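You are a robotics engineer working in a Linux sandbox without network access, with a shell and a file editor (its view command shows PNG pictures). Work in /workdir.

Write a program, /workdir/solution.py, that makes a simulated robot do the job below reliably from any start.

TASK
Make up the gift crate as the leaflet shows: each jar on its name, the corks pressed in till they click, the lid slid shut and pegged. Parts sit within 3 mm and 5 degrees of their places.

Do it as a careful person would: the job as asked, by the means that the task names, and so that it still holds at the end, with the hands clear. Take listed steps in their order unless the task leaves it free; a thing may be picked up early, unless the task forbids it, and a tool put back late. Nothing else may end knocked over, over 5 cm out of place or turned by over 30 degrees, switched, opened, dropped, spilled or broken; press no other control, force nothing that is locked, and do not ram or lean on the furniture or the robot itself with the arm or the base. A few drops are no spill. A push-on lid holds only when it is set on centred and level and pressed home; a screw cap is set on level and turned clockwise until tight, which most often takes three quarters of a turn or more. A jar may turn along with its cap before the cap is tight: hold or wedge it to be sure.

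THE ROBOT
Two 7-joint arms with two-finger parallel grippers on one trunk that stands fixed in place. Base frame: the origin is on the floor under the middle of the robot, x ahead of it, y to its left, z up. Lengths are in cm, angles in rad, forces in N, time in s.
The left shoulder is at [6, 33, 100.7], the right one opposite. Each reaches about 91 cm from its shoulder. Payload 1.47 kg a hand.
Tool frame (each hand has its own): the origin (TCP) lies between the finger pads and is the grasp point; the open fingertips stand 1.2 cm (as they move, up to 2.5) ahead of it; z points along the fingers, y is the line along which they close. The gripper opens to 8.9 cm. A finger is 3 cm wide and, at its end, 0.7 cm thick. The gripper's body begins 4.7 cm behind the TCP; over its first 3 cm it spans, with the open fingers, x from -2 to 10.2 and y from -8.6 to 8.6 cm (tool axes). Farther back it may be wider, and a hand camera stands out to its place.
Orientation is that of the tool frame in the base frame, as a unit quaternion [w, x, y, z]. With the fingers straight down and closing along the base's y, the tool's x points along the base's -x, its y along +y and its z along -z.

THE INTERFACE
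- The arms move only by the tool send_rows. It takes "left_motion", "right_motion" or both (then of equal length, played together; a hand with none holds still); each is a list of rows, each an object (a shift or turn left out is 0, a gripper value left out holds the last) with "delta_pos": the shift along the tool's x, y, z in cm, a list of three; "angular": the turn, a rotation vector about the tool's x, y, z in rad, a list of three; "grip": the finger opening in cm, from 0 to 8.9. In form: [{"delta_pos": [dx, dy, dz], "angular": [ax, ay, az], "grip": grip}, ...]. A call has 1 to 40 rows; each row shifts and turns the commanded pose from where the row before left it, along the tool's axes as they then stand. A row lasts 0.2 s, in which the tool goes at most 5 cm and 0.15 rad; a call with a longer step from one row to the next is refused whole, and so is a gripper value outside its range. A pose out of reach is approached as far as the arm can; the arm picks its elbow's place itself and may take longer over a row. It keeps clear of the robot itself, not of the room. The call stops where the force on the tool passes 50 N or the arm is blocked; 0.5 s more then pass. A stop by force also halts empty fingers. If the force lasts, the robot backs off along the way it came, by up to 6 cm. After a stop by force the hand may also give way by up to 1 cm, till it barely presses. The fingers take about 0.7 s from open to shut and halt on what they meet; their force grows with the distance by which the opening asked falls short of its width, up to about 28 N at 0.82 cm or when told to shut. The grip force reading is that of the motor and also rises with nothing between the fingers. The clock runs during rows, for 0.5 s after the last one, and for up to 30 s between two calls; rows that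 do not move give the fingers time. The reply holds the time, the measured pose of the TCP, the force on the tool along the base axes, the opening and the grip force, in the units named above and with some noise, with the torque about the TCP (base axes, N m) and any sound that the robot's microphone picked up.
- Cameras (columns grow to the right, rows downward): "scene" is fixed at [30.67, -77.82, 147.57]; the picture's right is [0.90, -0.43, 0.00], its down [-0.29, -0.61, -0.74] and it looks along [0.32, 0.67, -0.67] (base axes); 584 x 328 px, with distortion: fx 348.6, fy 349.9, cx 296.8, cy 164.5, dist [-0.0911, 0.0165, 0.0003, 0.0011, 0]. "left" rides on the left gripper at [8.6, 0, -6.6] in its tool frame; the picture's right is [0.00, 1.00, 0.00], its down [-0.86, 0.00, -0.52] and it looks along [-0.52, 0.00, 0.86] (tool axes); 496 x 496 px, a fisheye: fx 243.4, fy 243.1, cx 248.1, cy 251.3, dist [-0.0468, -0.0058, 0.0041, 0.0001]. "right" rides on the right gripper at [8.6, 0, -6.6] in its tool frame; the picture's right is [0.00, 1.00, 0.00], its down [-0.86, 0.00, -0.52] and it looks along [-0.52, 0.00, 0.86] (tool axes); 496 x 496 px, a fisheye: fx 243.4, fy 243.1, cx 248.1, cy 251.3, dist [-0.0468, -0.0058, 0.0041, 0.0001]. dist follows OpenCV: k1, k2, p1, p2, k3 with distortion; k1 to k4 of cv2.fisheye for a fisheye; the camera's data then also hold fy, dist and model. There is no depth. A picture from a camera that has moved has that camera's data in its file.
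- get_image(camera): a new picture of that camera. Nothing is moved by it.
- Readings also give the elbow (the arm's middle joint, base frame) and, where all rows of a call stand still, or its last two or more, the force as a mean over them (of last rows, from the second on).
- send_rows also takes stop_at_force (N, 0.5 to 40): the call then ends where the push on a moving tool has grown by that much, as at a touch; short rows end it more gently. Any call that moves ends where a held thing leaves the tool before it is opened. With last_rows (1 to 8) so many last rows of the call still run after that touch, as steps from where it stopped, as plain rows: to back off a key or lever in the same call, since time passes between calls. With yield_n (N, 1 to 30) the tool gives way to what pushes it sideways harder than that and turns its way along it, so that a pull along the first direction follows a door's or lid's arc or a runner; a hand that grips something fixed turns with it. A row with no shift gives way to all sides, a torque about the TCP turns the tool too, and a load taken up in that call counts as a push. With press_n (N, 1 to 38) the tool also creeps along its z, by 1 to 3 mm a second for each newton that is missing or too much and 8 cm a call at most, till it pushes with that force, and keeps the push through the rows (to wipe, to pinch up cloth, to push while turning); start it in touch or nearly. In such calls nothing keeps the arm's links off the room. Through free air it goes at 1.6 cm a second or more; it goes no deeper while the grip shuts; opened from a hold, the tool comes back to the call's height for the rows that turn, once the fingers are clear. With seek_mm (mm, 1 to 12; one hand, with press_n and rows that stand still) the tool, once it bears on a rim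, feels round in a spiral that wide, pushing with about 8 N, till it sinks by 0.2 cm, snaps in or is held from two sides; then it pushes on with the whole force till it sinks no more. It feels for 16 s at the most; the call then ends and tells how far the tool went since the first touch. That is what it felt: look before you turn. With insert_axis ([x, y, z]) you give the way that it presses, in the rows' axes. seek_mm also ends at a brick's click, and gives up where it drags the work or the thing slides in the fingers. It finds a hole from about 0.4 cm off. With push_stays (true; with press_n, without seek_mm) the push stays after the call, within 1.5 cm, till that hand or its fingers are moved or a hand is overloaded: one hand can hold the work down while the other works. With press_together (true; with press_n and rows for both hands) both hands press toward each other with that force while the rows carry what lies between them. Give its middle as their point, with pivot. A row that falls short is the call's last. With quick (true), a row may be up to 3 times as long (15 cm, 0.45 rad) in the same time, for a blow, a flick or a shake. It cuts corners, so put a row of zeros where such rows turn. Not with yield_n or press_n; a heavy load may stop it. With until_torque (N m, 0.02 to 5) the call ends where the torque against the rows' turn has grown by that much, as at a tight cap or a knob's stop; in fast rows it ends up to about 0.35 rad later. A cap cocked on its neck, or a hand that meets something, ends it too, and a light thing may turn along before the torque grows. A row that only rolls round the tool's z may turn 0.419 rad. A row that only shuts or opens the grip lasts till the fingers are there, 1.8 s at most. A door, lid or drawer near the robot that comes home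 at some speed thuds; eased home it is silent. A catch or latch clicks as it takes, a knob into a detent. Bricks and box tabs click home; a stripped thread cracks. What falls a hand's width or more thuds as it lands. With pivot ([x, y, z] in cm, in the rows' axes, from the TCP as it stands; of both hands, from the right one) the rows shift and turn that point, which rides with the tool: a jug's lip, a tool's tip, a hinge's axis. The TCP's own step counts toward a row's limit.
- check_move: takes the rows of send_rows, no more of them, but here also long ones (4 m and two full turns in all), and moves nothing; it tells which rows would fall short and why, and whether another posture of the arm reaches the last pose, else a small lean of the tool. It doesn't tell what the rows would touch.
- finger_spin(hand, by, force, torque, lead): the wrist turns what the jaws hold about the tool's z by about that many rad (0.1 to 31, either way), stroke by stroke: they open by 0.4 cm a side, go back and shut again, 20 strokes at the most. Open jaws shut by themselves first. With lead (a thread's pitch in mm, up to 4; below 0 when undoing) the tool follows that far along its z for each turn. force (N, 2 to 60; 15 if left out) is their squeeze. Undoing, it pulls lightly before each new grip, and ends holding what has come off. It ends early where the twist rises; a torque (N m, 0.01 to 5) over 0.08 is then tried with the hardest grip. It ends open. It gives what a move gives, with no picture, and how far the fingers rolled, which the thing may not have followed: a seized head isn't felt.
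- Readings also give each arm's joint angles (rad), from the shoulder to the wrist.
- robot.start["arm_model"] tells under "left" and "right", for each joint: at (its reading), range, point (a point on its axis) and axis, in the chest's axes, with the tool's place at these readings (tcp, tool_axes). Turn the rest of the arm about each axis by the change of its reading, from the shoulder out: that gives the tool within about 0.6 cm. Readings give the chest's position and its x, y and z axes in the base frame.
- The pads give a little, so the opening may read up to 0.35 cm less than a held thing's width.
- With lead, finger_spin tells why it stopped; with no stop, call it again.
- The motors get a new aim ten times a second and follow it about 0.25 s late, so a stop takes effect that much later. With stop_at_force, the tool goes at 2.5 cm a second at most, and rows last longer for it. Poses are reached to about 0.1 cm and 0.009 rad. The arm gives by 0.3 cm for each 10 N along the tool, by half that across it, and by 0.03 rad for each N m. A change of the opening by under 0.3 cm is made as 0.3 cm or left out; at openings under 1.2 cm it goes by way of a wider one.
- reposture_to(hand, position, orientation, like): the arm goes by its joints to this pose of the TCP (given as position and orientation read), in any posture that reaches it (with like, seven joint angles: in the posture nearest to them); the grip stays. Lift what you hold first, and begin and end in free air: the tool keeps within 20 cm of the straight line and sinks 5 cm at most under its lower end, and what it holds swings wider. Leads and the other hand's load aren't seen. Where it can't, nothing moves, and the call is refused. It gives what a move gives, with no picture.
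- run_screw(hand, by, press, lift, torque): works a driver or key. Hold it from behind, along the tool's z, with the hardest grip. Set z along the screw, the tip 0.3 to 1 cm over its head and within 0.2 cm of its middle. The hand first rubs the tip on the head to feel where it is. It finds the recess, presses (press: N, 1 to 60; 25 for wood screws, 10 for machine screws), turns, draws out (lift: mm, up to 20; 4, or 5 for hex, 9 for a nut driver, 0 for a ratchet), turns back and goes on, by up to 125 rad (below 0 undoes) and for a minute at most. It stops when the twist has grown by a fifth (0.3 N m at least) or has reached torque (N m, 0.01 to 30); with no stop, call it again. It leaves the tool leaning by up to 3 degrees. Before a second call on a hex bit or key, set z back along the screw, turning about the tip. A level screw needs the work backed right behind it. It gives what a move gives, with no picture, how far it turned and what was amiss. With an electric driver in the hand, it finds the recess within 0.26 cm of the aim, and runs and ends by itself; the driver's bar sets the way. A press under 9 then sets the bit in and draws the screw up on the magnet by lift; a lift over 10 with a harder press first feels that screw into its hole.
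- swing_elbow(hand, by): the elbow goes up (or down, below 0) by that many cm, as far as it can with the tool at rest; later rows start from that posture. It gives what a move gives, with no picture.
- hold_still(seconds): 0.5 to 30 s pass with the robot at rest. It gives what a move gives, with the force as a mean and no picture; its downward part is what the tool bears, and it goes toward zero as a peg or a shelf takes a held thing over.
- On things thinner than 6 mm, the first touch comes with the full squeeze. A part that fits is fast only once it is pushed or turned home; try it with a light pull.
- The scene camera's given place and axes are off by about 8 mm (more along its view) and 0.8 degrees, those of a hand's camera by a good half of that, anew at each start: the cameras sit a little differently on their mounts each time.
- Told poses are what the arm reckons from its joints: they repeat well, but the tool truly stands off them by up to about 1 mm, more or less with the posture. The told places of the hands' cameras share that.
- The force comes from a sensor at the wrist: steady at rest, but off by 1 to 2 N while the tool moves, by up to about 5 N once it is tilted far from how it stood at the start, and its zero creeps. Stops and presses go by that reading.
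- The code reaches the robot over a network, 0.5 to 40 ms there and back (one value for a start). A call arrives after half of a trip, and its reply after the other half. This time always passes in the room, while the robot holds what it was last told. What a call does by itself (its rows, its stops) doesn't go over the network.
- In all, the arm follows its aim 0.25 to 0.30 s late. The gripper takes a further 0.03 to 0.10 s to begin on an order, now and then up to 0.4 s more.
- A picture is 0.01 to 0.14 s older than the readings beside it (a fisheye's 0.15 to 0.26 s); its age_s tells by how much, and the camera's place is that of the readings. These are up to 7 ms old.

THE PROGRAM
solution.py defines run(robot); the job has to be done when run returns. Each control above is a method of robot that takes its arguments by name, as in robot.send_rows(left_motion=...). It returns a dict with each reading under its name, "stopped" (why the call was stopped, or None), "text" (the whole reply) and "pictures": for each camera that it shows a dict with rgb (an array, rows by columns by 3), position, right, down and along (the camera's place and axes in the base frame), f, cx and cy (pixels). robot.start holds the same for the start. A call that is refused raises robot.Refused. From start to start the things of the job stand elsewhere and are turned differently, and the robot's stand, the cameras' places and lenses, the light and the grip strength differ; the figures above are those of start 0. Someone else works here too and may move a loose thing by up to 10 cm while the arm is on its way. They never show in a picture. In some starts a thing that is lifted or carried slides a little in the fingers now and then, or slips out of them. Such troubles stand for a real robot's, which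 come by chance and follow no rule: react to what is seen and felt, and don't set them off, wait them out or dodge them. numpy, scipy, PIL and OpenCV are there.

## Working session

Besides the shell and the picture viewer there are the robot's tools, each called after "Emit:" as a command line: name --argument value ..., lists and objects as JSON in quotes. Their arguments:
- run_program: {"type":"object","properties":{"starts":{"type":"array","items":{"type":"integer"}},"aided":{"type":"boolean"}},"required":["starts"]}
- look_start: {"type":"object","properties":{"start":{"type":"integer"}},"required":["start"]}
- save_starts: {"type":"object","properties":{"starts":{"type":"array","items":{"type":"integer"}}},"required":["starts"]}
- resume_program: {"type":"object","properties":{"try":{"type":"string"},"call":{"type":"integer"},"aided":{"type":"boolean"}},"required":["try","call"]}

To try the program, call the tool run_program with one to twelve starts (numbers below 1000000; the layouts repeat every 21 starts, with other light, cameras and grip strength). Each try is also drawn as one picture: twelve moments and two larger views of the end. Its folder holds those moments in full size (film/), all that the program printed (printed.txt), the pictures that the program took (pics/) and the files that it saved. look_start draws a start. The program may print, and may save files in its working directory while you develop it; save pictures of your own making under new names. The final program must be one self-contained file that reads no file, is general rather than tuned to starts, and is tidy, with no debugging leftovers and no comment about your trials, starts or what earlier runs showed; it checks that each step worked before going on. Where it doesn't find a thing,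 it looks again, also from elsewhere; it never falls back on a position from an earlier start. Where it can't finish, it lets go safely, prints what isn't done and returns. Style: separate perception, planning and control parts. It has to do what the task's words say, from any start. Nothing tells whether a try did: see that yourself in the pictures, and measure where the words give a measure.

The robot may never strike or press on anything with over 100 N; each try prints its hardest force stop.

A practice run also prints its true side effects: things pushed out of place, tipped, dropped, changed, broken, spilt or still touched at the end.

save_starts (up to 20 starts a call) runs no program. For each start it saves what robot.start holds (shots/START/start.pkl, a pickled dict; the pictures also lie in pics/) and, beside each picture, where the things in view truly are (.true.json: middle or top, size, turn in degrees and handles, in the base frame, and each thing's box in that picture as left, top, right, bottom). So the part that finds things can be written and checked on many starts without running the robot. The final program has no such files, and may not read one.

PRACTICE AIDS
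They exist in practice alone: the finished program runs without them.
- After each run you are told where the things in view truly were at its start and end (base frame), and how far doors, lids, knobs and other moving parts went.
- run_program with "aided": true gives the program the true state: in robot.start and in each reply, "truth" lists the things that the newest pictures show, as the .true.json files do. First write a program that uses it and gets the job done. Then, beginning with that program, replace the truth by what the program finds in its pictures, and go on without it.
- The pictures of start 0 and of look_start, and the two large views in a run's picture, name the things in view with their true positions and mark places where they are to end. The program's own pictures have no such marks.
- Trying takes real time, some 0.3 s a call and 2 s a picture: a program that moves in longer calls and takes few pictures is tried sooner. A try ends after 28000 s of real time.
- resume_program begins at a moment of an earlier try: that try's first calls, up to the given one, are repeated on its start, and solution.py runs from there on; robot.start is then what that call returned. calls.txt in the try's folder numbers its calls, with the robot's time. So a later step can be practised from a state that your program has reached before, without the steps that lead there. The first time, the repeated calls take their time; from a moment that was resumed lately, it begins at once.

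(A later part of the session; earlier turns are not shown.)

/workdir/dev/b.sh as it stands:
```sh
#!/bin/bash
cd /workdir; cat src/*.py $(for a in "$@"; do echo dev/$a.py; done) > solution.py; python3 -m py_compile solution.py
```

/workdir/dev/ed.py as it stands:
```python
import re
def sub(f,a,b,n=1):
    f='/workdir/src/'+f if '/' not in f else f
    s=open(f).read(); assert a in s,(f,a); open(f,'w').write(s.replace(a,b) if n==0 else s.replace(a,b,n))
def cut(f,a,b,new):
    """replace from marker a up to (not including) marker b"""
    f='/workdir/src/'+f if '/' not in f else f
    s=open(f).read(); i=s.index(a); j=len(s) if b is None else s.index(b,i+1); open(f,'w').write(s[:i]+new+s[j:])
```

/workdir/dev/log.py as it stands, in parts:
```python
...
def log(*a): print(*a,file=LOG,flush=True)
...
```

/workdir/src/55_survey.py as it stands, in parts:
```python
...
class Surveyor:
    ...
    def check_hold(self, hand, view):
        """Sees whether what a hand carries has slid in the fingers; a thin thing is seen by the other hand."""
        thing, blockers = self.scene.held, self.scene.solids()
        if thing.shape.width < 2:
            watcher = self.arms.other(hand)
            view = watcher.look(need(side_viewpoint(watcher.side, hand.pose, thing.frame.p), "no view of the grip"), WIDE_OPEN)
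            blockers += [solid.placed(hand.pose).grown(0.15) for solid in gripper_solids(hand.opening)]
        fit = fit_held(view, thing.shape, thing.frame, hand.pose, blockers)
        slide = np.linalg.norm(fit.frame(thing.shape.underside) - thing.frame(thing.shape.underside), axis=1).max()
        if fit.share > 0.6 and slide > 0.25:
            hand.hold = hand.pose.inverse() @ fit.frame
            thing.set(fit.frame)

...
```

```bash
        need(felt, "the crate's rim is not where it was seen")
        hand.mount_error, frame, share = calibrate(views, [frame] * len(views), table)
        hand.height_error += table - TABLE_TOP
        hand.aimed = hand.pose
        crate.set(Frame.upright(*frame.p[:2], TABLE_TOP, frame.yaw))

    def survey(self):
        """Finds the leaflet, which is in the arms' way, and every part of the kit."""
        scene, self.views = self.scene, {}
        scene.things, scene.fixtures = [scene.crate], []
        for height, yaw in ((30.0, 0.0), (34.0, -0.4), (26.0, 0.4)):
            foot = find_leaflet(self.arms.use("left").look_at(scene.crate.frame.p, height, yaw, 1.0))
            if foot:
                scene.fixtures = [solid.placed(foot) for solid in leaflet_solids()]
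                break
        parts = [(f"{name} jar", JARS[name], (76 if name in BACK_ROW else 70, 24), 1, 0.0) for name in CELLS]
        parts += [("cork", CORK, (58, 22), 4, 0.0), ("lid", LID, (76, -36), 1, -np.pi / 2),
                  ("long divider", LONG_DIVIDER, (57, -6), 1, -np.pi / 2),
                  ("short divider", SHORT_DIVIDER, (58, -32), 3, 0.0), ("peg", PEG, (58, -46), 2, 0.0)]
        for name, shape, near, count, yaw in parts:
            for frame in self.find(shape, near, count, yaw):
                scene.add(name, shape, frame)
EOF
cat > src/60_job.py <<'EOF'
# ======================================================================================
# The job
# ======================================================================================

SET_DOWN_OFFSETS = list(product(np.arange(-0.5, 0.6, 0.25), repeat=2))
CORK_OFFSETS = list(product((-0.15, 0.0, 0.15), repeat=2))
JAR_DEPTHS, CORK_DEPTHS, PEG_DEPTHS = (1.4, 1.1, 0.9, 0.7), (1.0, 0.8, 0.6), (1.3, 1.0)
JAR_TOLERANCE = 0.14
TRIES = 4


class Job:
    def __init__(self, robot):
        self.scene = Scene()
        self.crate = self.scene.crate = self.scene.add("crate", CRATE, Frame.upright(70.0, 0.0, TABLE_TOP, -np.pi / 2))
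        self.arms = Arms(robot, self.scene)
        self.eyes = Surveyor(self.arms, self.scene)
        self.base = self.crate    # what things are being put into: the crate, and at the end its lid
        self.origin = None        # where the thing in hand was taken from

    # ---- taking and leaving ----

    def take(self, hand, thing, grip, opening, depth):
        """Takes a thing with the tool at `grip` in its frame, after a last look from just above it."""
        view = hand.look((thing.frame @ grip).raised(depth + 2.5), opening)
        need(self.scene.track(view, thing) and not self.scene.missing(view), f"the {thing.name} or a neighbour has moved")
        pose = thing.frame @ grip
        hand.move(pose.raised(depth + 1.0), pace=1.0)
        need(hand.creep(pose, 6.0), f"the fingers met something on their way to the {thing.name}")
        hand.grip(0.0)
        if abs(hand.opening - thing.shape.grip_width) > min(0.3, thing.shape.grip_width / 2):
            hand.grip(opening)
            raise Mishap(f"the fingers did not close on the {thing.name}")
        hand.hold, hand.held_width = grip.inverse(), hand.opening
        hand.hold.p[::2] += pose.local(thing.frame.p)[::2] * 0 - pose.local(hand.pose.p)[::2]
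        self.scene.held, self.origin = thing, thing.frame

    def leave(self, hand, slack=RELEASE_SLACK, carrier=None, rise=3.0):
        thing, hand.hold, self.scene.held = self.scene.held, None, None
        thing.set(thing.frame, carrier)
        hand.grip(hand.opening + slack)
        hand.rise(rise)

    def set_down(self, hand, frame):
        """Stands what the hand holds on the table or in its stand."""
        pose = frame @ hand.hold.inverse()
        hand.travel(pose.raised(3.0))
        self.eyes.check_hold(hand, hand.look())
        pose = frame @ hand.hold.inverse()
        hand.move(pose.raised(3.0), pace=1.0)
        if hand.creep(pose.raised(0.4), 3.0):
            hand.creep(pose.raised(-0.4), 3.0, 0.1)
        thing = self.scene.held
        self.leave(hand, GRASP_SLACK)
        thing.set(frame)

    def aim(self, hand, place):
        """The tool's pose that has what it holds at a place in the crate."""
        return self.base.frame @ place @ hand.hold.inverse()

    def hover(self, hand, place):
        """Brings what the hand holds over a place in the crate, following the crate if it has moved."""
        for _ in range(3):
            view = hand.look(self.aim(hand, place))
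            if self.scene.track(view, self.base):
                self.eyes.check_hold(hand, view)
                return hand.move(self.aim(hand, place), pace=1.0)
            self.eyes.locate(self.crate, hand)
            self.arms.use(hand.side)
        raise Mishap("the crate can't be made out")

    def lower(self, hand, place, force):
        """Lowers what the hand holds onto a place till it bears; gives how far above the place it stays."""
        if hand.creep(self.aim(hand, place.raised(0.5)), force, 0.3):
            hand.creep(self.aim(hand, place.raised(-0.3)), force, 0.1)
        return self.above(hand, place)

    def above(self, hand, place):
        return hand.pose.p[2] - self.aim(hand, place).p[2]

    # ---- round things ----

    def take_round(self, thing, plan):
        """Takes an upright round thing; gives the turn about its axis that it is to be set down with."""
        hand = self.arms.use(plan.side)
        thing.set(Frame(thing.frame.p), thing.carrier)
        self.take(hand, thing, round_grasp(thing.shape, np.zeros(3), plan, plan.take.yaw), plan.opening, plan.depth)
        hand.rise(1.5, 0.8)
        return hand, turn_z(plan.put.yaw - plan.take.yaw)

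    def fetch(self, thing, foot, depths, offsets=((0.0, 0.0),), max_drop=0.0):
        """Takes a round thing that is to go to a foot in the crate; gives the hand and where to let go."""
        for _ in range(3):
            self.eyes.locate(thing)
            plan, spot = plan_move(self.scene, thing, self.base.frame @ Frame(foot), depths, offsets, max_drop)
            hand, spin = self.take_round(thing, need(plan, f"no way to bring the {thing.name} to its place"))
            if spot is None:
                axes = self.base.frame.R.T
                return hand, Frame(foot + axes @ plan.put.offset + UP * plan.put.drop, axes @ spin)
            self.set_down(hand, Frame(spot, spin))
        raise Mishap(f"the {thing.name} could not be brought over")

    def bear_on(self, thing, opening, way=(0.0, 0.0, 0.0)):
        """Sets the fingertips of a hand on a thing's top; gives the hand and how much too high the top is."""
        plan = need(plan_press(self.scene, thing, opening, way), f"no way to get at the {thing.name}")
        hand = self.arms.use(plan.side)
        hand.travel(plan.pose.raised(3.0), grip=opening)
        need(not hand.creep(plan.pose.raised(0.7), 3.0) or not hand.creep(plan.pose.raised(-0.5), 3.0, 0.1),
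             f"the {thing.name} is not under the fingers")
        return hand, hand.pose.p[2] - plan.pose.p[2]

    def measure_jar(self, jar):
        """Sees where a jar stands in the crate; gives the thing that makes its top."""
        scene = self.scene
        cork = scene.cork_on(jar)
        for back, yaw in ((6.0, None), (8.0, 0.6), (8.0, -0.6)):
            hand = self.arms.nearer(self.crate.frame.p * (1, 0, 0) + (0, 4 - jar.local.p[0], 0))
            view = hand.look_at(jar.frame.p, 20.0, yaw, back)
            if not scene.track(view, self.crate):
                self.eyes.locate(self.crate)
            elif scene.track(view, cork or jar, 1.1):
                jar.local = Frame((*(cork or jar).local.p[:2], FLOOR))
                return cork or jar
        raise Mishap(f"the {jar.name} is not seen in its cell")

    # ---- the steps ----

    def wake(self):
        for hand in self.arms.hands.values():
            hand.reposture(PARKED[hand.side])

    def bring_crate_near(self):
        self.eyes.locate(self.crate)
        plan = plan_drag(self.scene)
        if plan:
            hand = self.arms.use(plan.side)
            self.take(hand, self.crate, plan.grip, plan.opening, 1.2)
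            hand.creep(plan.journey[-1] @ hand.hold.inverse(), 15.0, 0.5, 0.02)
            self.leave(hand, 1.2)
            self.crate.set(Frame.upright(*self.crate.frame.p[:2], TABLE_TOP, self.crate.frame.yaw))
            self.eyes.locate(self.crate, hand)

    def fit_divider(self, shape, seat):
        divider = self.scene.loose(shape)[0]
        self.eyes.locate(divider)
        plan = need(plan_divider(self.scene, divider, seat), f"no way to fit the {divider.name}")
        above, askew, square, down = (self.crate.frame.inverse() @ frame for frame in plan.journey)
        hand = self.arms.use(plan.side)
        self.take(hand, divider, plan.grip, plan.opening, 1.8)
        hand.rise(2.5, 0.8)
        for _ in range(3):
            self.hover(hand, above)
            if hand.creep(self.aim(hand, askew), 3.0, 0.4) and hand.creep(self.aim(hand, square), 10.0):
                self.scene.track(hand.look(), self.crate)
                hand.move(self.aim(hand, square), pace=1.0)
                if self.lower(hand, down, 6.0) < 0.3:
                    self.leave(hand, 1.3, self.crate)
                    divider.local = down
                    return
            hand.rise(-self.above(hand, above), 0.5)
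        raise Mishap(f"the {divider.name} did not go down its guides")

    def pack_jar(self, name):
        jar = self.scene.of(JARS[name])[0]
        hand, place = self.fetch(jar, CELLS[name], JAR_DEPTHS, SET_DOWN_OFFSETS, 0.45)
        for _ in range(3):
            self.hover(hand, place.raised(RIM + 0.7 - FLOOR))
            if hand.creep(self.aim(hand, place.raised(1.2)), 5.0, 0.5):
                hand.move(self.aim(hand, place.raised(1.0)), pace=1.0)
                hand.creep(self.aim(hand, place.raised(-0.1 if place.p[2] < FLOOR + 0.1 else 0.0)), 3.0, 0.12)
                self.leave(hand, carrier=self.crate, rise=4.0)
                jar.local = Frame((*place.p[:2], FLOOR))
                return
        raise Mishap(f"the {jar.name} caught on its way in")

    def centre_jar(self, name):
        """The fingers leave no room to set a jar down in the middle of every cell, so it is drawn there by its top."""
        jar = self.scene.of(JARS[name])[0]
        for _ in range(4):
            top = self.measure_jar(jar)
            way = self.crate.frame(CELLS[name]) - jar.frame.p
            if np.linalg.norm(way) < JAR_TOLERANCE:
                return
            hand, _ = self.bear_on(top, 2.4, way)
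            hand.press(4.0, 1.0, drag=way + 0.05 * unit(way))
            hand.rise(3.0)
        need(np.linalg.norm(way) < 0.25, f"the {jar.name} stays off its name")

    def set_cork(self, name):
        cork, jar = self.scene.loose(CORK)[0], self.scene.of(JARS[name])[0]
        seat = jar.local.p + UP * (OPEN_HEIGHT - CORK_PLUG + 0.15)
        hand, place = self.fetch(cork, seat, CORK_DEPTHS, CORK_OFFSETS)
        for _ in range(3):
            self.hover(hand, place.raised(3.8))
            hand.creep(self.aim(hand, place.raised(1.2)), 5.0, 0.5)
            if self.lower(hand, place, 6.0) < 0.35:
                self.leave(hand, carrier=self.crate)
                cork.local = Frame(seat)
                return
        raise Mishap(f"the cork does not enter the {jar.name}")

    def press_cork(self, name):
        jar = self.scene.of(JARS[name])[0]
        cork = self.measure_jar(jar)
        hand, _ = self.bear_on(cork, 0.0)
        heard = hand.clicks
        for force in (20.0, 30.0, 37.0):
            hand.press(force)
            if hand.clicks > heard:
                break
        hand.rise(3.0)
        need(hand.clicks > heard, f"the cork of the {jar.name} did not click")
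        cork.local = jar.local.raised(OPEN_HEIGHT - CORK_PLUG)

    def brace(self, hand):
        """Stands shut fingers just behind the crate's high end, so that it can't slide away from the lid."""
        def pose():
            tips = self.crate.frame((CRATE.plan[:, 0].min() - FINGER_THICK - 0.25, 0.0, 4.7))
            return need(plan_touch(hand.side, tips, self.crate.frame.yaw + np.pi / 2), "the crate's end is out of reach")

        need(self.scene.track(hand.look_at(self.crate.frame.p, 24.0), self.crate), "the crate has moved")
        hand.travel(pose().raised(5.0), grip=0.0)
        need(hand.creep(pose(), 4.0, 0.5), "the fingers met something behind the crate")

    def start_lid(self):
        """Lays the lid's leading edge on the crate's low end and feeds it into the grooves till they carry it."""
        def along(out, up):
            return self.aim(hand, LID_SHUT.shifted((out, 0.0, up)))

        lid = self.scene.of(LID)[0]
        self.eyes.locate(self.crate)
        self.eyes.locate(lid)
        plan = need(plan_lid(self.scene, lid), "no way to bring the lid to the crate")
        hand = self.arms.use(plan.side)
        self.take(hand, lid, plan.grip, plan.opening, 1.4)
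        hand.rise(2.0, 0.6)
        for sink in (0.05, 0.3, -0.15):
            self.eyes.check_hold(hand, hand.look(along(LID_TRAVEL + 2.0, 0.7)))
            self.brace(self.arms.other(hand))
            hand.move(along(LID_TRAVEL + 2.0, 0.7), pace=1.0)
            if hand.creep(along(LID_TRAVEL - 1.3, 0.7), 3.0, 0.2):
                hand.creep(along(LID_TRAVEL - 1.3, -sink), 4.0, 0.1)
                if hand.creep(along(LID_TRAVEL - 4.0, -sink), 4.0, 0.15) and hand.creep(along(LID_TRAVEL - 9.0, 0.0), 5.0):
                    self.leave(hand, 1.2, self.crate)
                    lid.local = LID_SHUT.shifted((LID_TRAVEL - 9.0, 0.0, 0.0))
                    return
            hand.creep(along(LID_TRAVEL + 2.0, 0.0), 10.0)
        raise Mishap("the lid does not enter its grooves")

    def shut_lid(self):
        """Pushes the lid home with one finger; ungripped, it follows its grooves without wedging."""
        lid = self.scene.of(LID)[0]
        for _ in range(3):
            plan = need(plan_lid(self.scene, lid), "no way to get at the lid")
            hand = self.arms.hands[plan.side]
            need(self.scene.track(hand.look_at(lid.frame((BAR_X - 5.0, 0, 0)), 20.0), lid), "the lid is not in its grooves")
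            out = lid.local.p[0] - LID_SHUT.p[0]
            if out < 0.12:
                self.base = lid
                return
            self.brace(self.arms.other(hand))
            start, end = (self.crate.frame @ LID_SHUT.shifted((x, 0.0, 0.2)) @ plan.grip for x in (out, -1.6))
            hand.travel(start.raised(3.0), grip=plan.opening)
            need(hand.creep(start), "the fingers met something on their way to the lid")
            for _ in range(4):
                hand.creep(end, 7.0, 0.5)
                left = (hand.pose.p - end.p) @ self.crate.frame.R[:, 0]
                hand.move(end.shifted((left + 0.6) * self.crate.frame.R[:, 0]), pace=0.5)
                if left < 1.0:
                    break
            lid.local = LID_SHUT.shifted((max(0.0, left - 0.7), 0.0, 0.0))
            hand.rise(3.0)
            self.eyes.locate(self.crate, hand)
        raise Mishap("the lid does not shut")

    def set_peg(self, hole):
        peg = self.scene.loose(PEG)[0]
        hand, place = self.fetch(peg, np.array([BAR_X, hole[1], BAR_TOP - PEG_SHANK]), PEG_DEPTHS)
        for _ in range(3):
            self.hover(hand, place.raised(PEG_SHANK + 1.2))
            if self.lower(hand, place, 4.0) > PEG_SHANK - 0.6:
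                hand.press(10.0, seek_mm=5.0)
            if self.above(hand, place) < PEG_SHANK - 0.6:
                hand.press(10.0, 1.0 + 1.5 * max(0.0, self.above(hand, place)))
            if self.above(hand, place) < 0.2:
                self.leave(hand, 0.8, self.crate)
                return
            hand.rise(PEG_SHANK + 1.2 - self.above(hand, place), 0.5)
        raise Mishap("the peg does not go into its hole")

    def steps(self):
        """The leaflet's steps in order, as (what it is, method, arguments)."""
        steps = [("getting ready", self.wake)]
        steps += [(f"calibrating the {side} camera", self.eyes.calibrate, side) for side in SIDES[::-1]]
        steps += [("finding the parts", self.eyes.survey), ("bringing the crate within reach", self.bring_crate_near),
                  ("the long divider", self.fit_divider, LONG_DIVIDER, Frame((0, 0, FLOOR)))]
        steps += [(f"short divider {k + 2}", self.fit_divider, SHORT_DIVIDER, Frame.upright(k * PITCH, 0, FLOOR, np.pi / 2))
                  for k in (-1, 0, 1)]
        steps += [("bringing the crate within reach", self.bring_crate_near)]
        for name in CELLS:
            steps += [(f"the {name} jar", self.pack_jar, name), (f"centring the {name} jar", self.centre_jar, name)]
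        for name in FRONT_ROW:
            steps += [(f"the {name} cork", self.set_cork, name), (f"pressing the {name} cork", self.press_cork, name)]
        steps += [(f"checking the {name} jar", self.centre_jar, name) for name in CELLS]
        steps += [("starting the lid", self.start_lid), ("shutting the lid", self.shut_lid)]
        return steps + [(f"peg {k + 1}", self.set_peg, hole) for k, hole in enumerate(HOLES)]

    def let_go(self):
        """Puts back what is in a hand, and takes both hands out of the way."""
        for hand in sorted(self.arms.hands.values(), key=lambda hand: hand.hold is not None):
            if hand.hold:
                self.set_down(hand, self.origin)
            hand.park()

    def attempt(self, what, step, *arguments):
        """Tries a step several times; tells whether it worked."""
        for count in range(TRIES + 1):
            try:
                if count:
                    self.let_go()
                if count < TRIES:
                    step(*arguments)
                    return True
            except Mishap as mishap:
                print(f"Trouble with {what}: {mishap}.")
        return False

    def run(self):
        steps = self.steps()
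        while steps and self.attempt(*steps[0]):
            steps.pop(0)
        self.attempt("clearing the hands", self.let_go)
        print("Not done: " + ", ".join(step[0] for step in steps) + "." if steps else "The crate is made up.")


def run(robot):
    Job(robot).run()
EOF
cat > /tmp/e.py <<'EOF'
exec(open('dev/ed.py').read())
sub('00_head.py','from itertools','import re\nfrom itertools')
sub('60_job.py','pose.local(thing.frame.p)[::2] * 0 - pose.local(hand.pose.p)[::2]','-pose.local(hand.pose.p)[::2]')
sub('60_job.py','hand.hold.p[::2] += -pose','hand.hold.p[::2] -= pose')
sub('30_perception.py','def find_leaflet(view, table):','def find_leaflet(view):')
sub('30_perception.py','np.broadcast_arrays(xs[:, None], ys, table)','np.broadcast_arrays(xs[:, None], ys, TABLE_TOP)')
sub('30_perception.py','sides[k] / 2), table,','sides[k] / 2), TABLE_TOP,')
sub('40_planning.py','def round_grasp(','''def plan_move(scene, thing, foot, depths, offsets, max_drop):
    """A round thing's way to a foot; if a hand must first leave it at a spot on the table, also that spot."""
    source = source_berth(scene, thing, thing.frame)
    target = Berth(scene, thing, foot, thing.shape.width + RELEASE_SLACK, (0.25, 0.12), offsets, max_drop)
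    direct = plan_transfer(source, target, depths)
    if direct and direct.cost < 3.0:
        return direct, None
    for spot in free_spots(scene, thing, np.array([57.0, 0.0, TABLE_TOP]))[:12:3]:
        relay = source_berth(scene, thing, Frame(spot))
        first, second = plan_transfer(source, relay, depths), plan_transfer(relay, target, depths)
        if direct and second and second.cost > direct.cost - 1.2:
            break
        if first and second:
            return first, spot
    return direct, None


def round_grasp(''')
# ---- dev logging with state snapshots
L='dev/log.py'
sub(L,'h=s.job.hands[camera]','h=s.job.arms.hands[camera]')
sub(L,"hold=None if not h.hold else (sc.held.name,h.hold.p,h.hold.R),","hold=None if not h.hold else (sc.held.name,h.hold.p,h.hold.R),state=state(s.job),")
sub(L,"            if h.hold:\n","            h=next((q for q in s.job.arms.hands.values() if q.hold),h)\n            if h.hold:\n")
sub(L,"('send','persist','run','wrapped')","('send','call','attempt','run','wrapped')")
sub(L,"('send','persist','run','wrapped','<module>')","('send','call','attempt','run','wrapped','<module>','_run_code')")
sub(L,"inspect.stack(0)[2:7]","inspect.stack(0)[2:9]")
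cut(L,"wrap_fn('plan_nudge'","wrap_fn('calibrate'","wrap_fn('plan_press',lambda o,*a:o and f'{o.side} c{o.cost:.1f} ln{dg(o.lean)} y{dg(o.yaw)} {a[3:]}')\n")
sub(L,"y{np.degrees(s.frame.yaw):.1f} moved","y{np.degrees(s.frame.yaw):.1f} t{np.degrees(s.frame.tilt):.1f} moved")
cut(L,"def run(robot):",None,'''def state(job):
    sc=job.scene; F=lambda f:None if f is None else (f.p,f.R); SO=lambda L:[(F(s.frame),s.half,s.round) for s in L]
    return dict(things=[(t.name,F(t.local),t.packed,t.lost,SO(t.stand)) for t in sc.things],fixtures=SO(sc.fixtures),base=job.base.name,
        held=sc.things.index(sc.held) if sc.held else None,origin=F(job.origin),
        hands={k:(h.mount_error,h.height_error,F(h.pose),F(h.hold),h.opening) for k,h in job.arms.hands.items()})
def shape_of(n): return {'crate':CRATE,'cork':CORK,'lid':LID,'long divider':LONG_DIVIDER,'short divider':SHORT_DIVIDER,'peg':PEG}.get(n) or JARS[n.split()[0]]
def restore(job,st):
    sc=job.scene; SO=lambda L:[Solid(Frame(*f),h,r) for f,h,r in L]; sc.things=[sc.crate]; sc.fixtures=SO(st['fixtures'])
    for n,f,packed,lost,stand in st['things']:
        t=sc.crate if n=='crate' else sc.add(n,shape_of(n),Frame())
        t.local,t.carrier,t.lost,t.stand=Frame(*f),sc.crate if packed else None,lost,SO(stand)
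        if n==st['base']: job.base=t
    for k,h in job.arms.hands.items(): h.mount_error,h.height_error=st['hands'][k][:2]; h.aimed=h.pose
class DevJob(Job):
    first=0; last=999; skip=False
    def steps(s):
        s.all=Job.steps(s); return s.all[s.first:s.last]
    def let_go(s):
        s.note(); Job.let_go(s)
    def note(s):
        pickle.dump(dict(call=NCALL[0],step=s.k,state=state(s)),STATES); STATES.flush(); log('STEP',s.k,s.all[s.k][0],'after call',NCALL[0])
    def attempt(s,what,step,*a):
        if step!=s.let_go: s.k=s.k+1 if hasattr(s,'k') else s.first; s.note()
        return Job.attempt(s,what,step,*a)
STATES=open('states.pkl','wb')
RESUME=[None]; EXPERIMENT=[None]
def run(robot):
    spy=Spy(robot); job=spy.job=DevJob(spy)
    if RESUME[0]:
        folder,call=RESUME[0][:2]
        with open('/workdir/runs/'+folder+'/states.pkl','rb') as f:
            while True:
                d=pickle.load(f)
                if d['call']==call: break
        restore(job,d['state']); job.first=d['step']; NCALL[0]=call
        if len(RESUME[0])>2: job.last=RESUME[0][2]
    try: EXPERIMENT[0](job) if EXPERIMENT[0] else job.run()
    except Exception as e:
        log(traceback.format_exc())
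        try:
            for s in SIDES: spy.get_image(s)
        except Exception: pass
        print('FAILED',repr(e),traceback.extract_tb(e.__traceback__)[-1].name,'call',NCALL[0])
    print('cpu %.0f pics %d calls %d'%(time.process_time(),NP[0],NCALL[0]))
''')
cut('dev/lib.py','def S(d):','def raw(','''def S(d):
    sc=Scene(); st=d.get('state')
    if not st:
        for n,p,R,packed in d['things']:
            t=sc.add(n,shape_of(n),Frame(p,R)); t.stand=[]
            if n=='crate': sc.crate=t
            if packed: t.set(Frame(p,R),sc.crate)
        if d['hold']: sc.held=min([t for t in sc.things if t.name==d['hold'][0]],key=lambda t:np.linalg.norm(t.frame.p-d['p']))
        return sc
    SO=lambda L:[Solid(Frame(*f),h,r) for f,h,r in L]; sc.fixtures=SO(st['fixtures'])
    for n,f,packed,lost,stand in st['things']:
        t=sc.add(n,shape_of(n),Frame())
        if n=='crate': sc.crate=t
        t.local,t.carrier,t.lost,t.stand=Frame(*f),sc.crate if packed else None,lost,SO(stand)
    if st['held'] is not None: sc.held=sc.things[st['held']]
    return sc
def holder(d):
    """side, tool frame, hold, opening of the hand that holds"""
    for k,(e,h,pose,hold,op) in d['state']['hands'].items():
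        if hold: return k,Frame(*pose),Frame(*hold),op
''')
EOF
python3 /tmp/e.py && dev/b.sh log && grep -n "scene.table" src/*.py; cat > /tmp/t.py <<'EOF'
exec(open('/workdir/dev/lib.py').read())
# offline: own-camera hold fits and is_gone on earlier data
for run in ('015_start5','015_start6'):
    D=load(run)
    for d in D:
        sc=S(d)
        if 'take' in d['where'] or 'locate' in d['where']:
            m=sc.missing(V(d))
            if m: print(run,d['n'],'missing',[t.name for t in m])
        if d['hold'] and 'hover' in d['where'] and sc.held.shape.width>2:
            v=V(d); t=time.time(); f=fit_held(v,sc.held.shape,sc.held.frame,v.tool,sc.solids())
            u=sc.held.shape.underside
            print(run,d['n'],sc.held.name,(f.frame.p-sc.held.frame.p)@v.tool.R,'tilt%.1f'%np.degrees(f.frame.tilt),'n%d sh%.2f'%(f.count,f.share),f.doubt,'slide %.2f'%np.linalg.norm(f.frame(u)-sc.held.frame(u),axis=1).max(),'%.1fs'%(time.time()-t))
EOF
python3 /tmp/t.py
```

```text
015_start5 41 pesto jar [ 0.032  0.    -0.024] tilt0.4 n107 sh0.92 [0.041 0.034 0.006] slide 0.05 0.1s
015_start5 49 olive jar [-0.13  0.    0.09] tilt0.5 n99 sh0.87 [0.042 0.04  0.008] slide 0.17 0.1s
015_start5 53 pepper jar [ 0.03  0.   -0.  ] tilt0.2 n108 sh0.92 [0.035 0.033 0.006] slide 0.03 0.1s
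015_start5 57 honey jar [-0.068  0.     0.104] tilt0.5 n74 sh0.93 [0.194 0.044 0.089] slide 0.13 0.1s
015_start5 63 salt jar [ 0.115  0.    -0.053] tilt0.3 n113 sh0.84 [0.037 0.027 0.007] slide 0.13 0.1s
015_start5 68 chilli jar [ 0.067  0.    -0.023] tilt0.2 n125 sh0.88 [0.032 0.027 0.006] slide 0.08 0.1s
015_start5 72 juniper jar [-0.071  0.     0.   ] tilt0.2 n104 sh0.72 [0.037 0.039 0.009] slide 0.07 0.1s
015_start5 79 saffron jar [ 0.077  0.    -0.025] tilt0.5 n126 sh0.90 [0.032 0.027 0.006] slide 0.09 0.1s
015_start5 84 cork [ 0.092 -0.    -0.07 ] tilt1.4 n60 sh0.76 [0.09  0.114 0.016] slide 0.15 0.0s
015_start5 87 cork [ 0.065  0.    -0.052] tilt1.8 n60 sh0.76 [0.047 0.074 0.027] slide 0.13 0.0s
015_start5 90 cork [ 0.038 -0.    -0.068] tilt1.9 n68 sh0.81 [0.046 0.067 0.028] slide 0.14 0.0s
015_start5 93 cork [ 0.092  0.    -0.031] tilt1.2 n50 sh0.58 [0.059 0.065 0.026] slide 0.12 0.0s
015_start6 38 pesto jar [0.022 0.    0.015] tilt0.4 n94 sh0.80 [0.037 0.034 0.006] slide 0.03 0.1s
015_start6 42 olive jar [-0.004  0.     0.04 ] tilt0.2 n92 sh0.83 [0.039 0.035 0.009] slide 0.06 0.1s
015_start6 46 pepper jar [-0.468  0.     0.029] tilt3.9 n96 sh0.82 [0.041 0.036 0.007] slide 0.57 0.1s
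015_start6 50 honey jar [0.47 0.   1.03] tilt7.7 n68 sh0.89 [0.199 0.054 0.09 ] slide 1.28 0.0s
015_start6 54 salt jar [ 0.124  0.    -0.091] tilt0.2 n103 sh0.78 [0.04  0.031 0.007] slide 0.16 0.1s
015_start6 58 chilli jar [ 0.045 -0.    -0.029] tilt0.2 n112 sh0.79 [0.031 0.032 0.005] slide 0.06 0.1s
015_start6 62 juniper jar [0.013 0.    0.107] tilt0.5 n91 sh0.68 [0.04  0.044 0.01 ] slide 0.12 0.1s
015_start6 69 saffron jar [ 0.132 -0.    -0.131] tilt0.3 n113 sh0.82 [0.071 0.037 0.014] slide 0.19 0.1s
015_start6 73 cork [ 0.12  -0.    -0.069] tilt1.5 n66 sh0.80 [0.067 0.087 0.014] slide 0.17 0.0s
015_start6 76 cork [ 0.133  0.    -0.113] tilt2.3 n69 sh0.84 [0.051 0.066 0.014] slide 0.23 0.0s
015_start6 79 cork [-0.02  -0.     0.032] tilt1.2 n69 sh0.80 [0.046 0.062 0.026] slide 0.07 0.0s
015_start6 82 cork [ 0.04  -0.     0.003] tilt1.4 n61 sh0.72 [0.053 0.068 0.024] slide 0.06 0.0s
015_start6 98 missing ['crate']
015_start6 99 missing ['crate']
015_start6 109 missing ['crate']
015_start6 126 missing ['crate']
015_start6 127 missing ['crate']
015_start6 154 missing ['crate']
015_start6 155 missing ['crate']
015_start6 165 missing ['crate']
```

```bash
cd /workdir && cat > /tmp/e.py <<'EOF'
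exec(open('dev/ed.py').read())
sub('55_survey.py','if fit.share > 0.6 and slide > 0.25:','if fit.share > 0.6 and fit.doubt[2] < 0.05 and slide > 0.27:')
EOF
python3 /tmp/e.py && dev/b.sh log
```

```text
(no output)
```

Emit:
run_program --starts '[4,6]' --aided true

```text
start 4: the program ran to its end; ended at 1346 s after 677 calls; force stops 0; side effects: none; picture: runs/016_start4/film.png
truly, at the start (base frame, cm): gift crate middle [72.3, -4.8, 77.7], turned -91.0 degrees; long divider middle [60.5, -5.9, 76.2], turned -91.0 degrees; short divider middle [58.0, -24.3, 76.2], turned -2.0 degrees; short divider middle [57.9, -28.7, 76.2], turned -2.0 degrees; short divider middle [57.7, -33.1, 76.2], turned -2.0 degrees; pesto jar middle [77.4, 36.2, 76.6], turned -70.0 degrees; olive jar middle [77.7, 28.9, 76.6], turned -84.0 degrees; pepper jar middle [74.8, 22.3, 76.6], turned -76.0 degrees; honey jar middle [80.4, 14.8, 76.6], turned -84.0 degrees; salt jar middle [66.3, 37.9, 76.1], turned -86.0 degrees; chilli jar middle [66.2, 29.1, 76.1], turned -86.0 degrees; juniper jar middle [66.6, 21.4, 76.1], turned -93.0 degrees; saffron jar middle [73.3, 13.6, 76.1], turned -87.0 degrees; sliding lid middle [81.3, -39.0, 75.0], turned -95.0 degrees; lid peg middle [57.5, -48.9, 76.6], turned -80.0 degrees; lid peg middle [61.4, -48.2, 76.6], turned -80.0 degrees
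truly, at the end (base frame, cm): gift crate middle [72.4, -4.6, 77.7], turned -91.0 degrees; sliding lid middle [72.4, -5.0, 81.4], turned -91.0 degrees; lid peg middle [68.3, -17.7, 81.4], turned -72.0 degrees; lid peg middle [76.2, -17.8, 81.4], turned -78.0 degrees; peg block middle [59.5, -48.6, 75.3], turned 10.0 degrees; divider rack middle [57.9, -28.7, 74.8], turned -2.0 degrees; divider rest middle [60.6, -5.9, 74.8], turned -91.0 degrees
Trouble with the olive jar: the olive jar or a neighbour has moved.
Trouble with peg 2: the peg does not go into its hole.
The crate is made up.
cpu 45 pics 144 calls 677

start 6: the program ran to its end; ended at 426 s after 216 calls; force stops 0; side effects: none; picture: runs/016_start6/film.png
truly, at the start (base frame, cm): gift crate middle [70.8, -3.1, 77.7], turned -90.0 degrees; long divider middle [55.8, -3.3, 76.2], turned -101.0 degrees; short divider middle [58.5, -28.4, 76.2], turned 0.0 degrees; short divider middle [58.5, -32.8, 76.2], turned 0.0 degrees; short divider middle [58.4, -37.2, 76.2], turned 0.0 degrees; pesto jar middle [86.0, 28.1, 76.6], turned -114.0 degrees; olive jar middle [78.7, 32.9, 76.6], turned -116.0 degrees; pepper jar middle [85.7, 18.1, 76.6], turned -81.0 degrees; honey jar middle [74.7, 19.3, 76.6], turned -69.0 degrees; salt jar middle [67.9, 38.2, 76.1], turned -110.0 degrees; chilli jar middle [67.1, 29.2, 76.1], turned -63.0 degrees; juniper jar middle [74.5, 26.1, 76.1], turned -83.0 degrees; saffron jar middle [67.2, 19.8, 76.1], turned -85.0 degrees; sliding lid middle [73.6, -37.1, 75.0], turned -91.0 degrees; lid peg middle [56.1, -49.4, 76.6], turned -80.0 degrees; lid peg middle [60.0, -48.7, 76.6], turned -80.0 degrees
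truly, at the end (base frame, cm): gift crate middle [70.9, -3.1, 77.7], turned -90.0 degrees; long divider middle [70.9, -2.7, 76.4], turned -90.0 degrees; short divider middle [71.0, -2.7, 76.4], turned 0.0 degrees; short divider middle [70.9, 3.7, 76.4], turned 0.0 degrees; short divider middle [70.9, -9.1, 76.4], turned 1.0 degrees; pesto jar middle [74.2, 6.9, 77.2], turned -68.0 degrees; olive jar middle [74.0, 0.5, 77.2], turned -131.0 degrees; pepper jar middle [74.6, -6.1, 77.2], turned -88.0 degrees; honey jar middle [74.7, 19.3, 76.6], turned -69.0 degrees; salt jar middle [67.9, 38.2, 76.1], turned -110.0 degrees; chilli jar middle [67.1, 29.2, 76.1], turned -63.0 degrees; juniper jar middle [74.5, 26.1, 76.1], turned -83.0 degrees; saffron jar middle [67.2, 19.8, 76.1], turned -85.0 degrees; sliding lid middle [73.6, -37.1, 75.0], turned -91.0 degrees; lid peg middle [56.1, -49.4, 76.6], turned -80.0 degrees; lid peg middle [60.0, -48.7, 76.6], turned -80.0 degrees
Trouble with centring the pepper jar: no way to get at the pepper jar.
Trouble with centring the pepper jar: no way to get at the pepper jar.
Trouble with centring the pepper jar: no way to get at the pepper jar.
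Trouble with centring the pepper jar: no way to get at the pepper jar.
Not done: centring the pepper jar, the honey jar, centring the honey jar, the salt jar, centring the salt jar, the chilli jar, centring the chilli jar, the juniper jar, centring the juniper jar, the saffron jar, centring the saffron jar, the salt cork, pressing the salt cork, the chilli cork, pressing the chilli cork, the juniper cork, pressing the juniper cork, the saffron cork, pressing the saffron cork, checking the pesto jar, checking the olive jar, checking the pepper jar, checking the honey jar, checking the salt jar, checking the chilli jar, checking the juniper jar, checking the saffron jar, starting the lid, shutting the lid, peg 1, peg 2.
cpu 21 pics 57 calls 216
```

```bash
cd /workdir && cat > dev/l.sh <<'EOF'
#!/bin/bash
# l.sh run from to [width] : log lines between call numbers, shortened
f=$(ls -d runs/*$1 | tail -1)/log.txt
awk -v a=$2 -v b=$3 '/^#[0-9]+ /{n=substr($1,2)+0} n>=a&&n<=b' $f | sed -E 's/:[0-9]+//g; s/>(travel>move|rise>move)/>mv/; s/look_at>look/look_at/; s/ +/ /g; s/\[ /[/g; s/ \]/]/g; s/stopped in row [0-9]+ \([a-z ]+\): the force on the tool changed.*/TOUCH/; s/ (r|l) [a-z_]+>([a-z_]+>[a-z_>]+)/ \1 \2/; s/-0\. /0 /g; s/\. / /g; s/\.\]/]/g' | cut -c1-${4:-170}
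EOF
grep -A3 check_hold runs/016_start4/log.txt | grep -E "PIC|fit (wood13|wood6|pepper1)" | cut -c1-170 | sed -E 's/:[0-9]+//g; s/ +/ /g' | head -30; grep -n "STEP" runs/016_start4/log.txt | tail -8; dev/l.sh 016_start6 168 216
```

```text
#66 PIC 24 l fit_divider>hover>check_hold>look held long divider off [ 0.03 -0.02 -0.52] tilt 1
 fit wood13 [72.12 -4.55 82.3 ] y-107.5 t0.3 moved [-0.02 -0.07 -0. ] n103 sh0.85 dbt0.06 long divider err [-0.07 -0.15]
#89 PIC 29 l fit_divider>hover>check_hold>look held short divider off [-0.01 -0.06 -0.05] tilt 0
 fit wood6 [72.38 2.05 82.84] y27.3 t0.2 moved [-0.03 -0.02 0. ] n49 sh0.78 dbt0.04 short divider err [-0.02 0.05]
#112 PIC 34 l fit_divider>hover>check_hold>look held short divider off [-0.06 -0.02 -0.03] tilt 0
 fit wood6 [72.17 -4.3 82.82] y27.5 t0.3 moved [0.01 0. 0. ] n48 sh0.75 dbt0.04 short divider err [-0.04 0.01]
#135 PIC 39 l fit_divider>hover>check_hold>look held short divider off [ 0.09 -0.06 -0.01] tilt 0
 fit wood6 [ 72.2 -10.72 82.9 ] y-28.5 t0.5 moved [ 0.03 -0.02 -0.02] n54 sh0.86 dbt0.04 short divider err [-0.02 0.08]
#578 PIC 125 l set_peg>hover>check_hold>look held peg off [ 0.04 -0.1 -0.15] tilt 3
 fit pepper1 [ 76.29 -17.68 83.44] y14.5 t3.0 moved [ 0.07 0.01 -0.06] n53 sh1.00 dbt0.12 lid peg err [-0.03 0.1 ]
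#588 PIC 127 l set_peg>hover>check_hold>look held peg off [-0.02 -0.08 -0.16] tilt 1
 fit pepper1 [ 76.19 -17.82 83.36] y14.5 t1.0 moved [-0.03 -0. -0.05] n52 sh1.00 dbt0.10 lid peg err [-0.05 0.08]
#598 PIC 129 l set_peg>hover>check_hold>look held peg off [ 0.05 -0.07 -0.17] tilt 1
 fit pepper1 [ 76.13 -17.72 83.33] y14.4 t1.0 moved [-0.01 -0. -0.09] n54 sh1.00 dbt0.12 lid peg err [-0.1 0.06]
#618 PIC 133 l set_peg>hover>check_hold>look held peg off [ 0.03 -0.04 -0.18] tilt 0
 fit pepper1 [ 68.06 -17.68 83.34] y14.4 t0.6 moved [-0. -0. -0.09] n54 sh1.00 dbt0.11 lid peg err [-0.06 0.03]
#628 PIC 135 l set_peg>hover>check_hold>look held peg off [ 0. -0.04 -0.19] tilt 0
 fit pepper1 [ 68.3 -17.76 83.34] y14.3 t1.2 moved [ 0.01 0. -0.1 ] n55 sh1.00 dbt0.12 lid peg err [-0.04 0.03]
#638 PIC 137 l set_peg>hover>check_hold>look held peg off [ 0.07 -0.03 -0.16] tilt 1
 fit pepper1 [ 68.26 -17.68 83.31] y14.3 t1.3 moved [0.02 0. 0.02] n55 sh1.00 dbt0.09 lid peg err [-0.09 0.02]
#649 PIC 139 l let_go>let_go>set_down>check_hold>look held peg off [-0.02 -0.01 -0.19] tilt 0
 fit pepper1 [ 57.48 -48.98 77.46] y0.5 t4.1 moved [-0.09 0.01 0.14] n43 sh0.83 dbt0.15 lid peg err [ 0.14 -0. ]
#668 PIC 143 l set_peg>hover>check_hold>look held peg off [ 0.05 -0.02 -0.03] tilt 0
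 fit pepper1 [ 68.19 -17.69 83.42] y14.5 t0.7 moved [0.04 0. 0.04] n51 sh1.00 dbt0.12 lid peg err [-0.04 0.02]
762:STEP 40 checking the juniper jar after call 502
768:STEP 41 checking the saffron jar after call 505
797:STEP 42 starting the lid after call 525
827:STEP 43 shutting the lid after call 548
852:STEP 44 peg 1 after call 566
901:STEP 45 peg 2 after call 605
951:STEP 45 peg 2 after call 644
989:STEP 45 peg 2 after call 675
#168 332s l look_at>mv p[63.55 8.78 85.55] a[-10 27 -0] F[-0.4 0.3 0] w8.88 g0.1 
#169 PIC 45 l measure_jar>look_at 
 fit wood16 [70.86 -2.8 74] y-89.8 t0.0 moved [-0.07 -0.03 0] n310 sh0.97 dbt0.01 gift crate err [-0.04 -0.1]
 fit pesto2 [74.11 6.77 74.6] y-89.8 t0.0 moved [0 0 0] n50 sh1.00 dbt0.03 pesto jar err [-0.09 -0.13]
STEP 12 the olive jar after call 169
#170 335s l look_at>mv p[71.31 32.74 88.08] a[0 10 -0] F[0.2 0.2 0.1] w8.88 g0.1 
#171 PIC 46 l fetch>locate>look_at 
 fit olive2 [78.68 32.82 74] y0.0 t0.0 moved [0.02 0.03 0] n50 sh1.00 dbt0.03 olive jar err [-0.02 -0.08]
 plan_transfer left c0.5 ln15 s-0.4 d1.4 y0>-15 off[0 0] dr0.06 0.2s
#172 338s l take>look>mv p[78.39 32.88 84.3] a[0 15 -0] F[0.1 0.3 0.1] w5.59 g0.1 
#173 PIC 47 l fetch>take_round>take>look 
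 fit olive2 [78.76 32.87 74] y0.0 t0.0 moved [-0.02 0.02 0] n44 sh0.88 dbt0.03 olive jar err [0.06 -0.03]
#174 339s l fetch>take_round>take>move p[78.52 32.92 82.79] a[0 15 -0] F[0.1 0.5 0.4] w5.59 g0.0 
#175 342s l fetch>take_round>take>creep p[78.55 32.88 80.4] a[0 15 -0] F[0 0.3 0.3] w5.59 g0.0 
#176 344s l fetch>take_round>take>grip p[78.55 32.88 80.41] a[0 15 -0] F[-0.2 0.4 0.2] w4.16 g27.4 
#177 345s l fetch>take_round>mv p[78.52 32.88 81.87] a[0 15 -0] F[0.2 0.3 -0.9] w4.16 g27.9 
#178 351s l hover>look>mv p[73.9 0.53 88.49] a[-15 15 0] F[-0.1 0.2 -0.8] w4.16 g27.7 
#179 PIC 48 l hover>look held olive jar off [-0.08 -0.02 -0.03] tilt 0
 fit wood16 [70.85 -2.76 74] y-89.8 t0.0 moved [-0.01 0.04 0] n310 sh0.91 dbt0.01 gift crate err [-0.05 -0.06]
 fit olive2 [74.09 0.51 82.11] y-14.6 t0.3 moved [-0.06 0.02 -0.11] n83 sh0.75 dbt0.05 olive jar err [0.1 -0]
#180 352s l hover>move p[73.9 0.53 88.52] a[-15 15 0] F[-0.1 0.2 -0.8] w4.16 g27.3 
#181 356s l pack_jar>creep p[73.9 0.5 82.31] a[-15 15 0] F[0.1 0.2 -0.7] w4.16 g27.7 
#182 357s l pack_jar>move p[73.89 0.5 82.11] a[-14 15 -0] F[-0.3 0.3 -0.5] w4.16 g27.3 
#183 360s l pack_jar>creep p[73.86 0.52 81.04] a[-15 15 -0] F[0.2 0.5 -0.8] w4.16 g27.2 
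#184 361s l leave>grip p[73.87 0.52 81.04] a[-15 15 -0] F[0.1 0.6 0.3] w4.56 g0.1 
#185 363s l leave>mv p[73.86 0.58 85.01] a[-15 15 -0] F[0.1 0.3 -0.1] w4.56 g0.1 
STEP 13 centring the olive jar after call 185
#186 365s l look_at>mv p[63.52 2.85 85.57] a[-13 27 -0] F[-0.3 0.4 0.2] w8.88 g0.1 
#187 PIC 49 l measure_jar>look_at 
 fit wood16 [70.85 -2.8 74] y-89.9 t0.0 moved [0 -0.04 0] n385 sh0.90 dbt0.01 gift crate err [-0.05 -0.1]
 fit olive2 [73.93 0.43 74.6] y-89.9 t0.0 moved [0.01 0 0] n50 sh1.00 dbt0.03 olive jar err [-0.07 -0.07]
STEP 14 the pepper jar after call 187
#188 368s l look_at>mv p[78.23 18.73 88.14] a[-5 10 0] F[0 0.2 -0.2] w8.88 g0.1 
#189 PIC 50 l fetch>locate>look_at 
 fit pepper2 [85.74 18.01 74] y0.0 t0.0 moved [-0.03 0.02 0] n50 sh1.00 dbt0.03 pepper jar err [0.04 -0.09]
 plan_transfer left c0.9 ln30 s-0.4 d1.1 y-7>-15 off[0 0] dr0.03 0.1s
#190 370s l take>look>mv p[84.87 18.15 84.21] a[-7 30 0] F[0 0.6 0.1] w5.56 g0.0 
#191 PIC 51 l fetch>take_round>take>look 
 fit pepper2 [85.72 17.98 74] y0.0 t0.0 moved [0.02 0.01 0] n50 sh1.00 dbt0.02 pepper jar err [0.02 -0.12]
#192 372s l fetch>take_round>take>move p[84.91 18.1 82.64] a[-7 30 0] F[0.3 0.3 0.3] w5.56 g0.1 
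#193 375s l fetch>take_round>take>creep p[84.9 18.08 80.56] a[-8 30 0] F[0 0.3 0.3] w5.56 g0.1 
#194 376s l fetch>take_round>take>grip p[84.91 18.09 80.57] a[-8 30 0] F[0.1 0.4 0.5] w4.16 g28.2 
#195 378s l fetch>take_round>mv p[84.91 18.07 82.07] a[-8 30 0] F[0.1 0.3 -0.9] w4.16 g27.4 
#196 382s l hover>look>mv p[73.35 -5.77 88.74] a[-15 30 -0] F[0.1 0.7 -0.8] w4.16 g27.9 
#197 PIC 52 l hover>look held pepper jar off [0.03 0.1 -0.02] tilt 0
 fit wood16 [70.86 -2.79 74] y-89.8 t0.0 moved [0.02 0.01 0] n242 sh0.97 dbt0.01 gift crate err [-0.04 -0.09]
 fit pepper2 [73.52 -5.83 81.95] y-7.1 t7.5 moved [-0.31 0.08 -0.08] n92 sh0.79 dbt0.05 pepper jar err [-0.35 -0.01]
#198 384s l hover>move p[73.08 -5.67 88.84] a[-15 38 -0] F[0.2 0.4 -0.6] w4.16 g28.0 
#199 388s l pack_jar>creep p[73.09 -5.69 82.53] a[-15 38 -0] F[0.1 0.4 -0.6] w4.16 g27.9 
#200 389s l pack_jar>move p[73.09 -5.67 82.37] a[-15 38 -0] F[0 0.3 -0.5] w4.16 g28.0 
#201 392s l pack_jar>creep p[72.99 -5.72 81.31] a[-15 38 -0] F[0 0.4 -0.8] w4.16 g27.7 
#202 393s l leave>grip p[72.99 -5.72 81.31] a[-15 38 -0] F[-0.2 0.4 0.3] w4.56 g0.1 
#203 395s l leave>mv p[72.99 -5.66 85.25] a[-15 38 -0] F[0 0.5 0.2] w4.56 g0.1 
STEP 15 centring the pepper jar after call 203
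#204 399s l use>park>mv p[58.08 42.05 96.23] a[0 6 -0] F[-0.4 0.4 0.2] w4.56 g0.0 
#205 402s r look_at>mv p[63.53 -7.98 85.53] a[11 26 0] F[0.1 -0.2 -0.1] w8.88 g0.2 
#206 PIC 53 r measure_jar>look_at 
 fit wood16 [70.75 -2.86 74] y-89.7 t0.0 moved [-0.12 -0.07 0] n433 sh0.98 dbt0.01 gift crate err [-0.15 -0.16]
 fit pepper2 [74.45 -6.21 74.6] y-89.7 t0.0 moved [0.05 0.02 0] n50 sh1.00 dbt0.02 pepper jar err [-0.15 -0.11]
 plan_press None 0.0s
PRINT Trouble with centring the pepper jar: no way to get at the pepper jar.
STEP 15 centring the pepper jar after call 206
#207 406s r let_go>park>mv p[57.98 -42 96.01] a[0 6 -0] F[0.1 0 0.2] w8.88 g0.1 
#208 409s r look_at>mv p[63.98 -8.19 85.55] a[10 27 0] F[0 -0.1 -0.1] w8.88 g0.1 
#209 PIC 54 r measure_jar>look_at 
 fit wood16 [70.76 -2.85 74] y-89.7 t0.0 moved [0.01 0.01 0] n427 sh0.97 dbt0.01 gift crate err [-0.14 -0.15]
 fit pepper2 [74.47 -6.2 74.6] y-89.7 t0.0 moved [-0.02 -0.02 0] n50 sh1.00 dbt0.02 pepper jar err [-0.13 -0.1]
 plan_press None 0.0s
PRINT Trouble with centring the pepper jar: no way to get at the pepper jar.
STEP 15 centring the pepper jar after call 209
#210 413s r let_go>park>mv p[58.05 -42.02 96.13] a[0 6 -0] F[0.1 0 0.1] w8.88 g0.0 
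#211 416s r look_at>mv p[63.98 -8.18 85.51] a[11 27 0] F[0.1 -0.2 -0.3] w8.88 g0.0 
#212 PIC 55 r measure_jar>look_at 
 fit wood16 [70.78 -2.8 74] y-89.7 t0.0 moved [0.02 0.05 0] n424 sh0.97 dbt0.01 gift crate err [-0.12 -0.1]
 fit pepper2 [74.48 -6.15 74.6] y-89.7 t0.0 moved [-0.02 -0.03 0] n50 sh1.00 dbt0.02 pepper jar err [-0.12 -0.05]
 plan_press None 0.0s
PRINT Trouble with centring the pepper jar: no way to get at the pepper jar.
STEP 15 centring the pepper jar after call 212
#213 419s r let_go>park>mv p[58 -42.03 96.11] a[0 6 0] F[0.2 0.2 -0.2] w8.88 g0.1 
#214 422s r look_at>mv p[64.03 -8.15 85.48] a[10 26 0] F[0 0.1 -0.3] w8.88 g0.0 
#215 PIC 56 r measure_jar>look_at 
 fit wood16 [70.77 -2.84 74] y-89.7 t0.0 moved [-0.01 -0.04 0] n408 sh0.96 dbt0.01 gift crate err [-0.13 -0.14]
 fit pepper2 [74.48 -6.19 74.6] y-89.7 t0.0 moved [-0.02 -0.01 0] n50 sh1.00 dbt0.02 pepper jar err [-0.12 -0.09]
 plan_press None 0.0s
PRINT Trouble with centring the pepper jar: no way to get at the pepper jar.
STEP 15 centring the pepper jar after call 215
#216 426s r let_go>park>mv p[58.04 -42.03 96.09] a[0 6 0] F[-0.1 0 0.2] w8.88 g0.1 
STEP 15 centring the pepper jar after call 216
PRINT Not done: centring the pepper jar, the honey jar, centring the honey jar, the salt jar, centring the salt jar, the chilli jar, centring the chilli jar, the juniper 
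PRINT cpu 21 pics 57 calls 216
```

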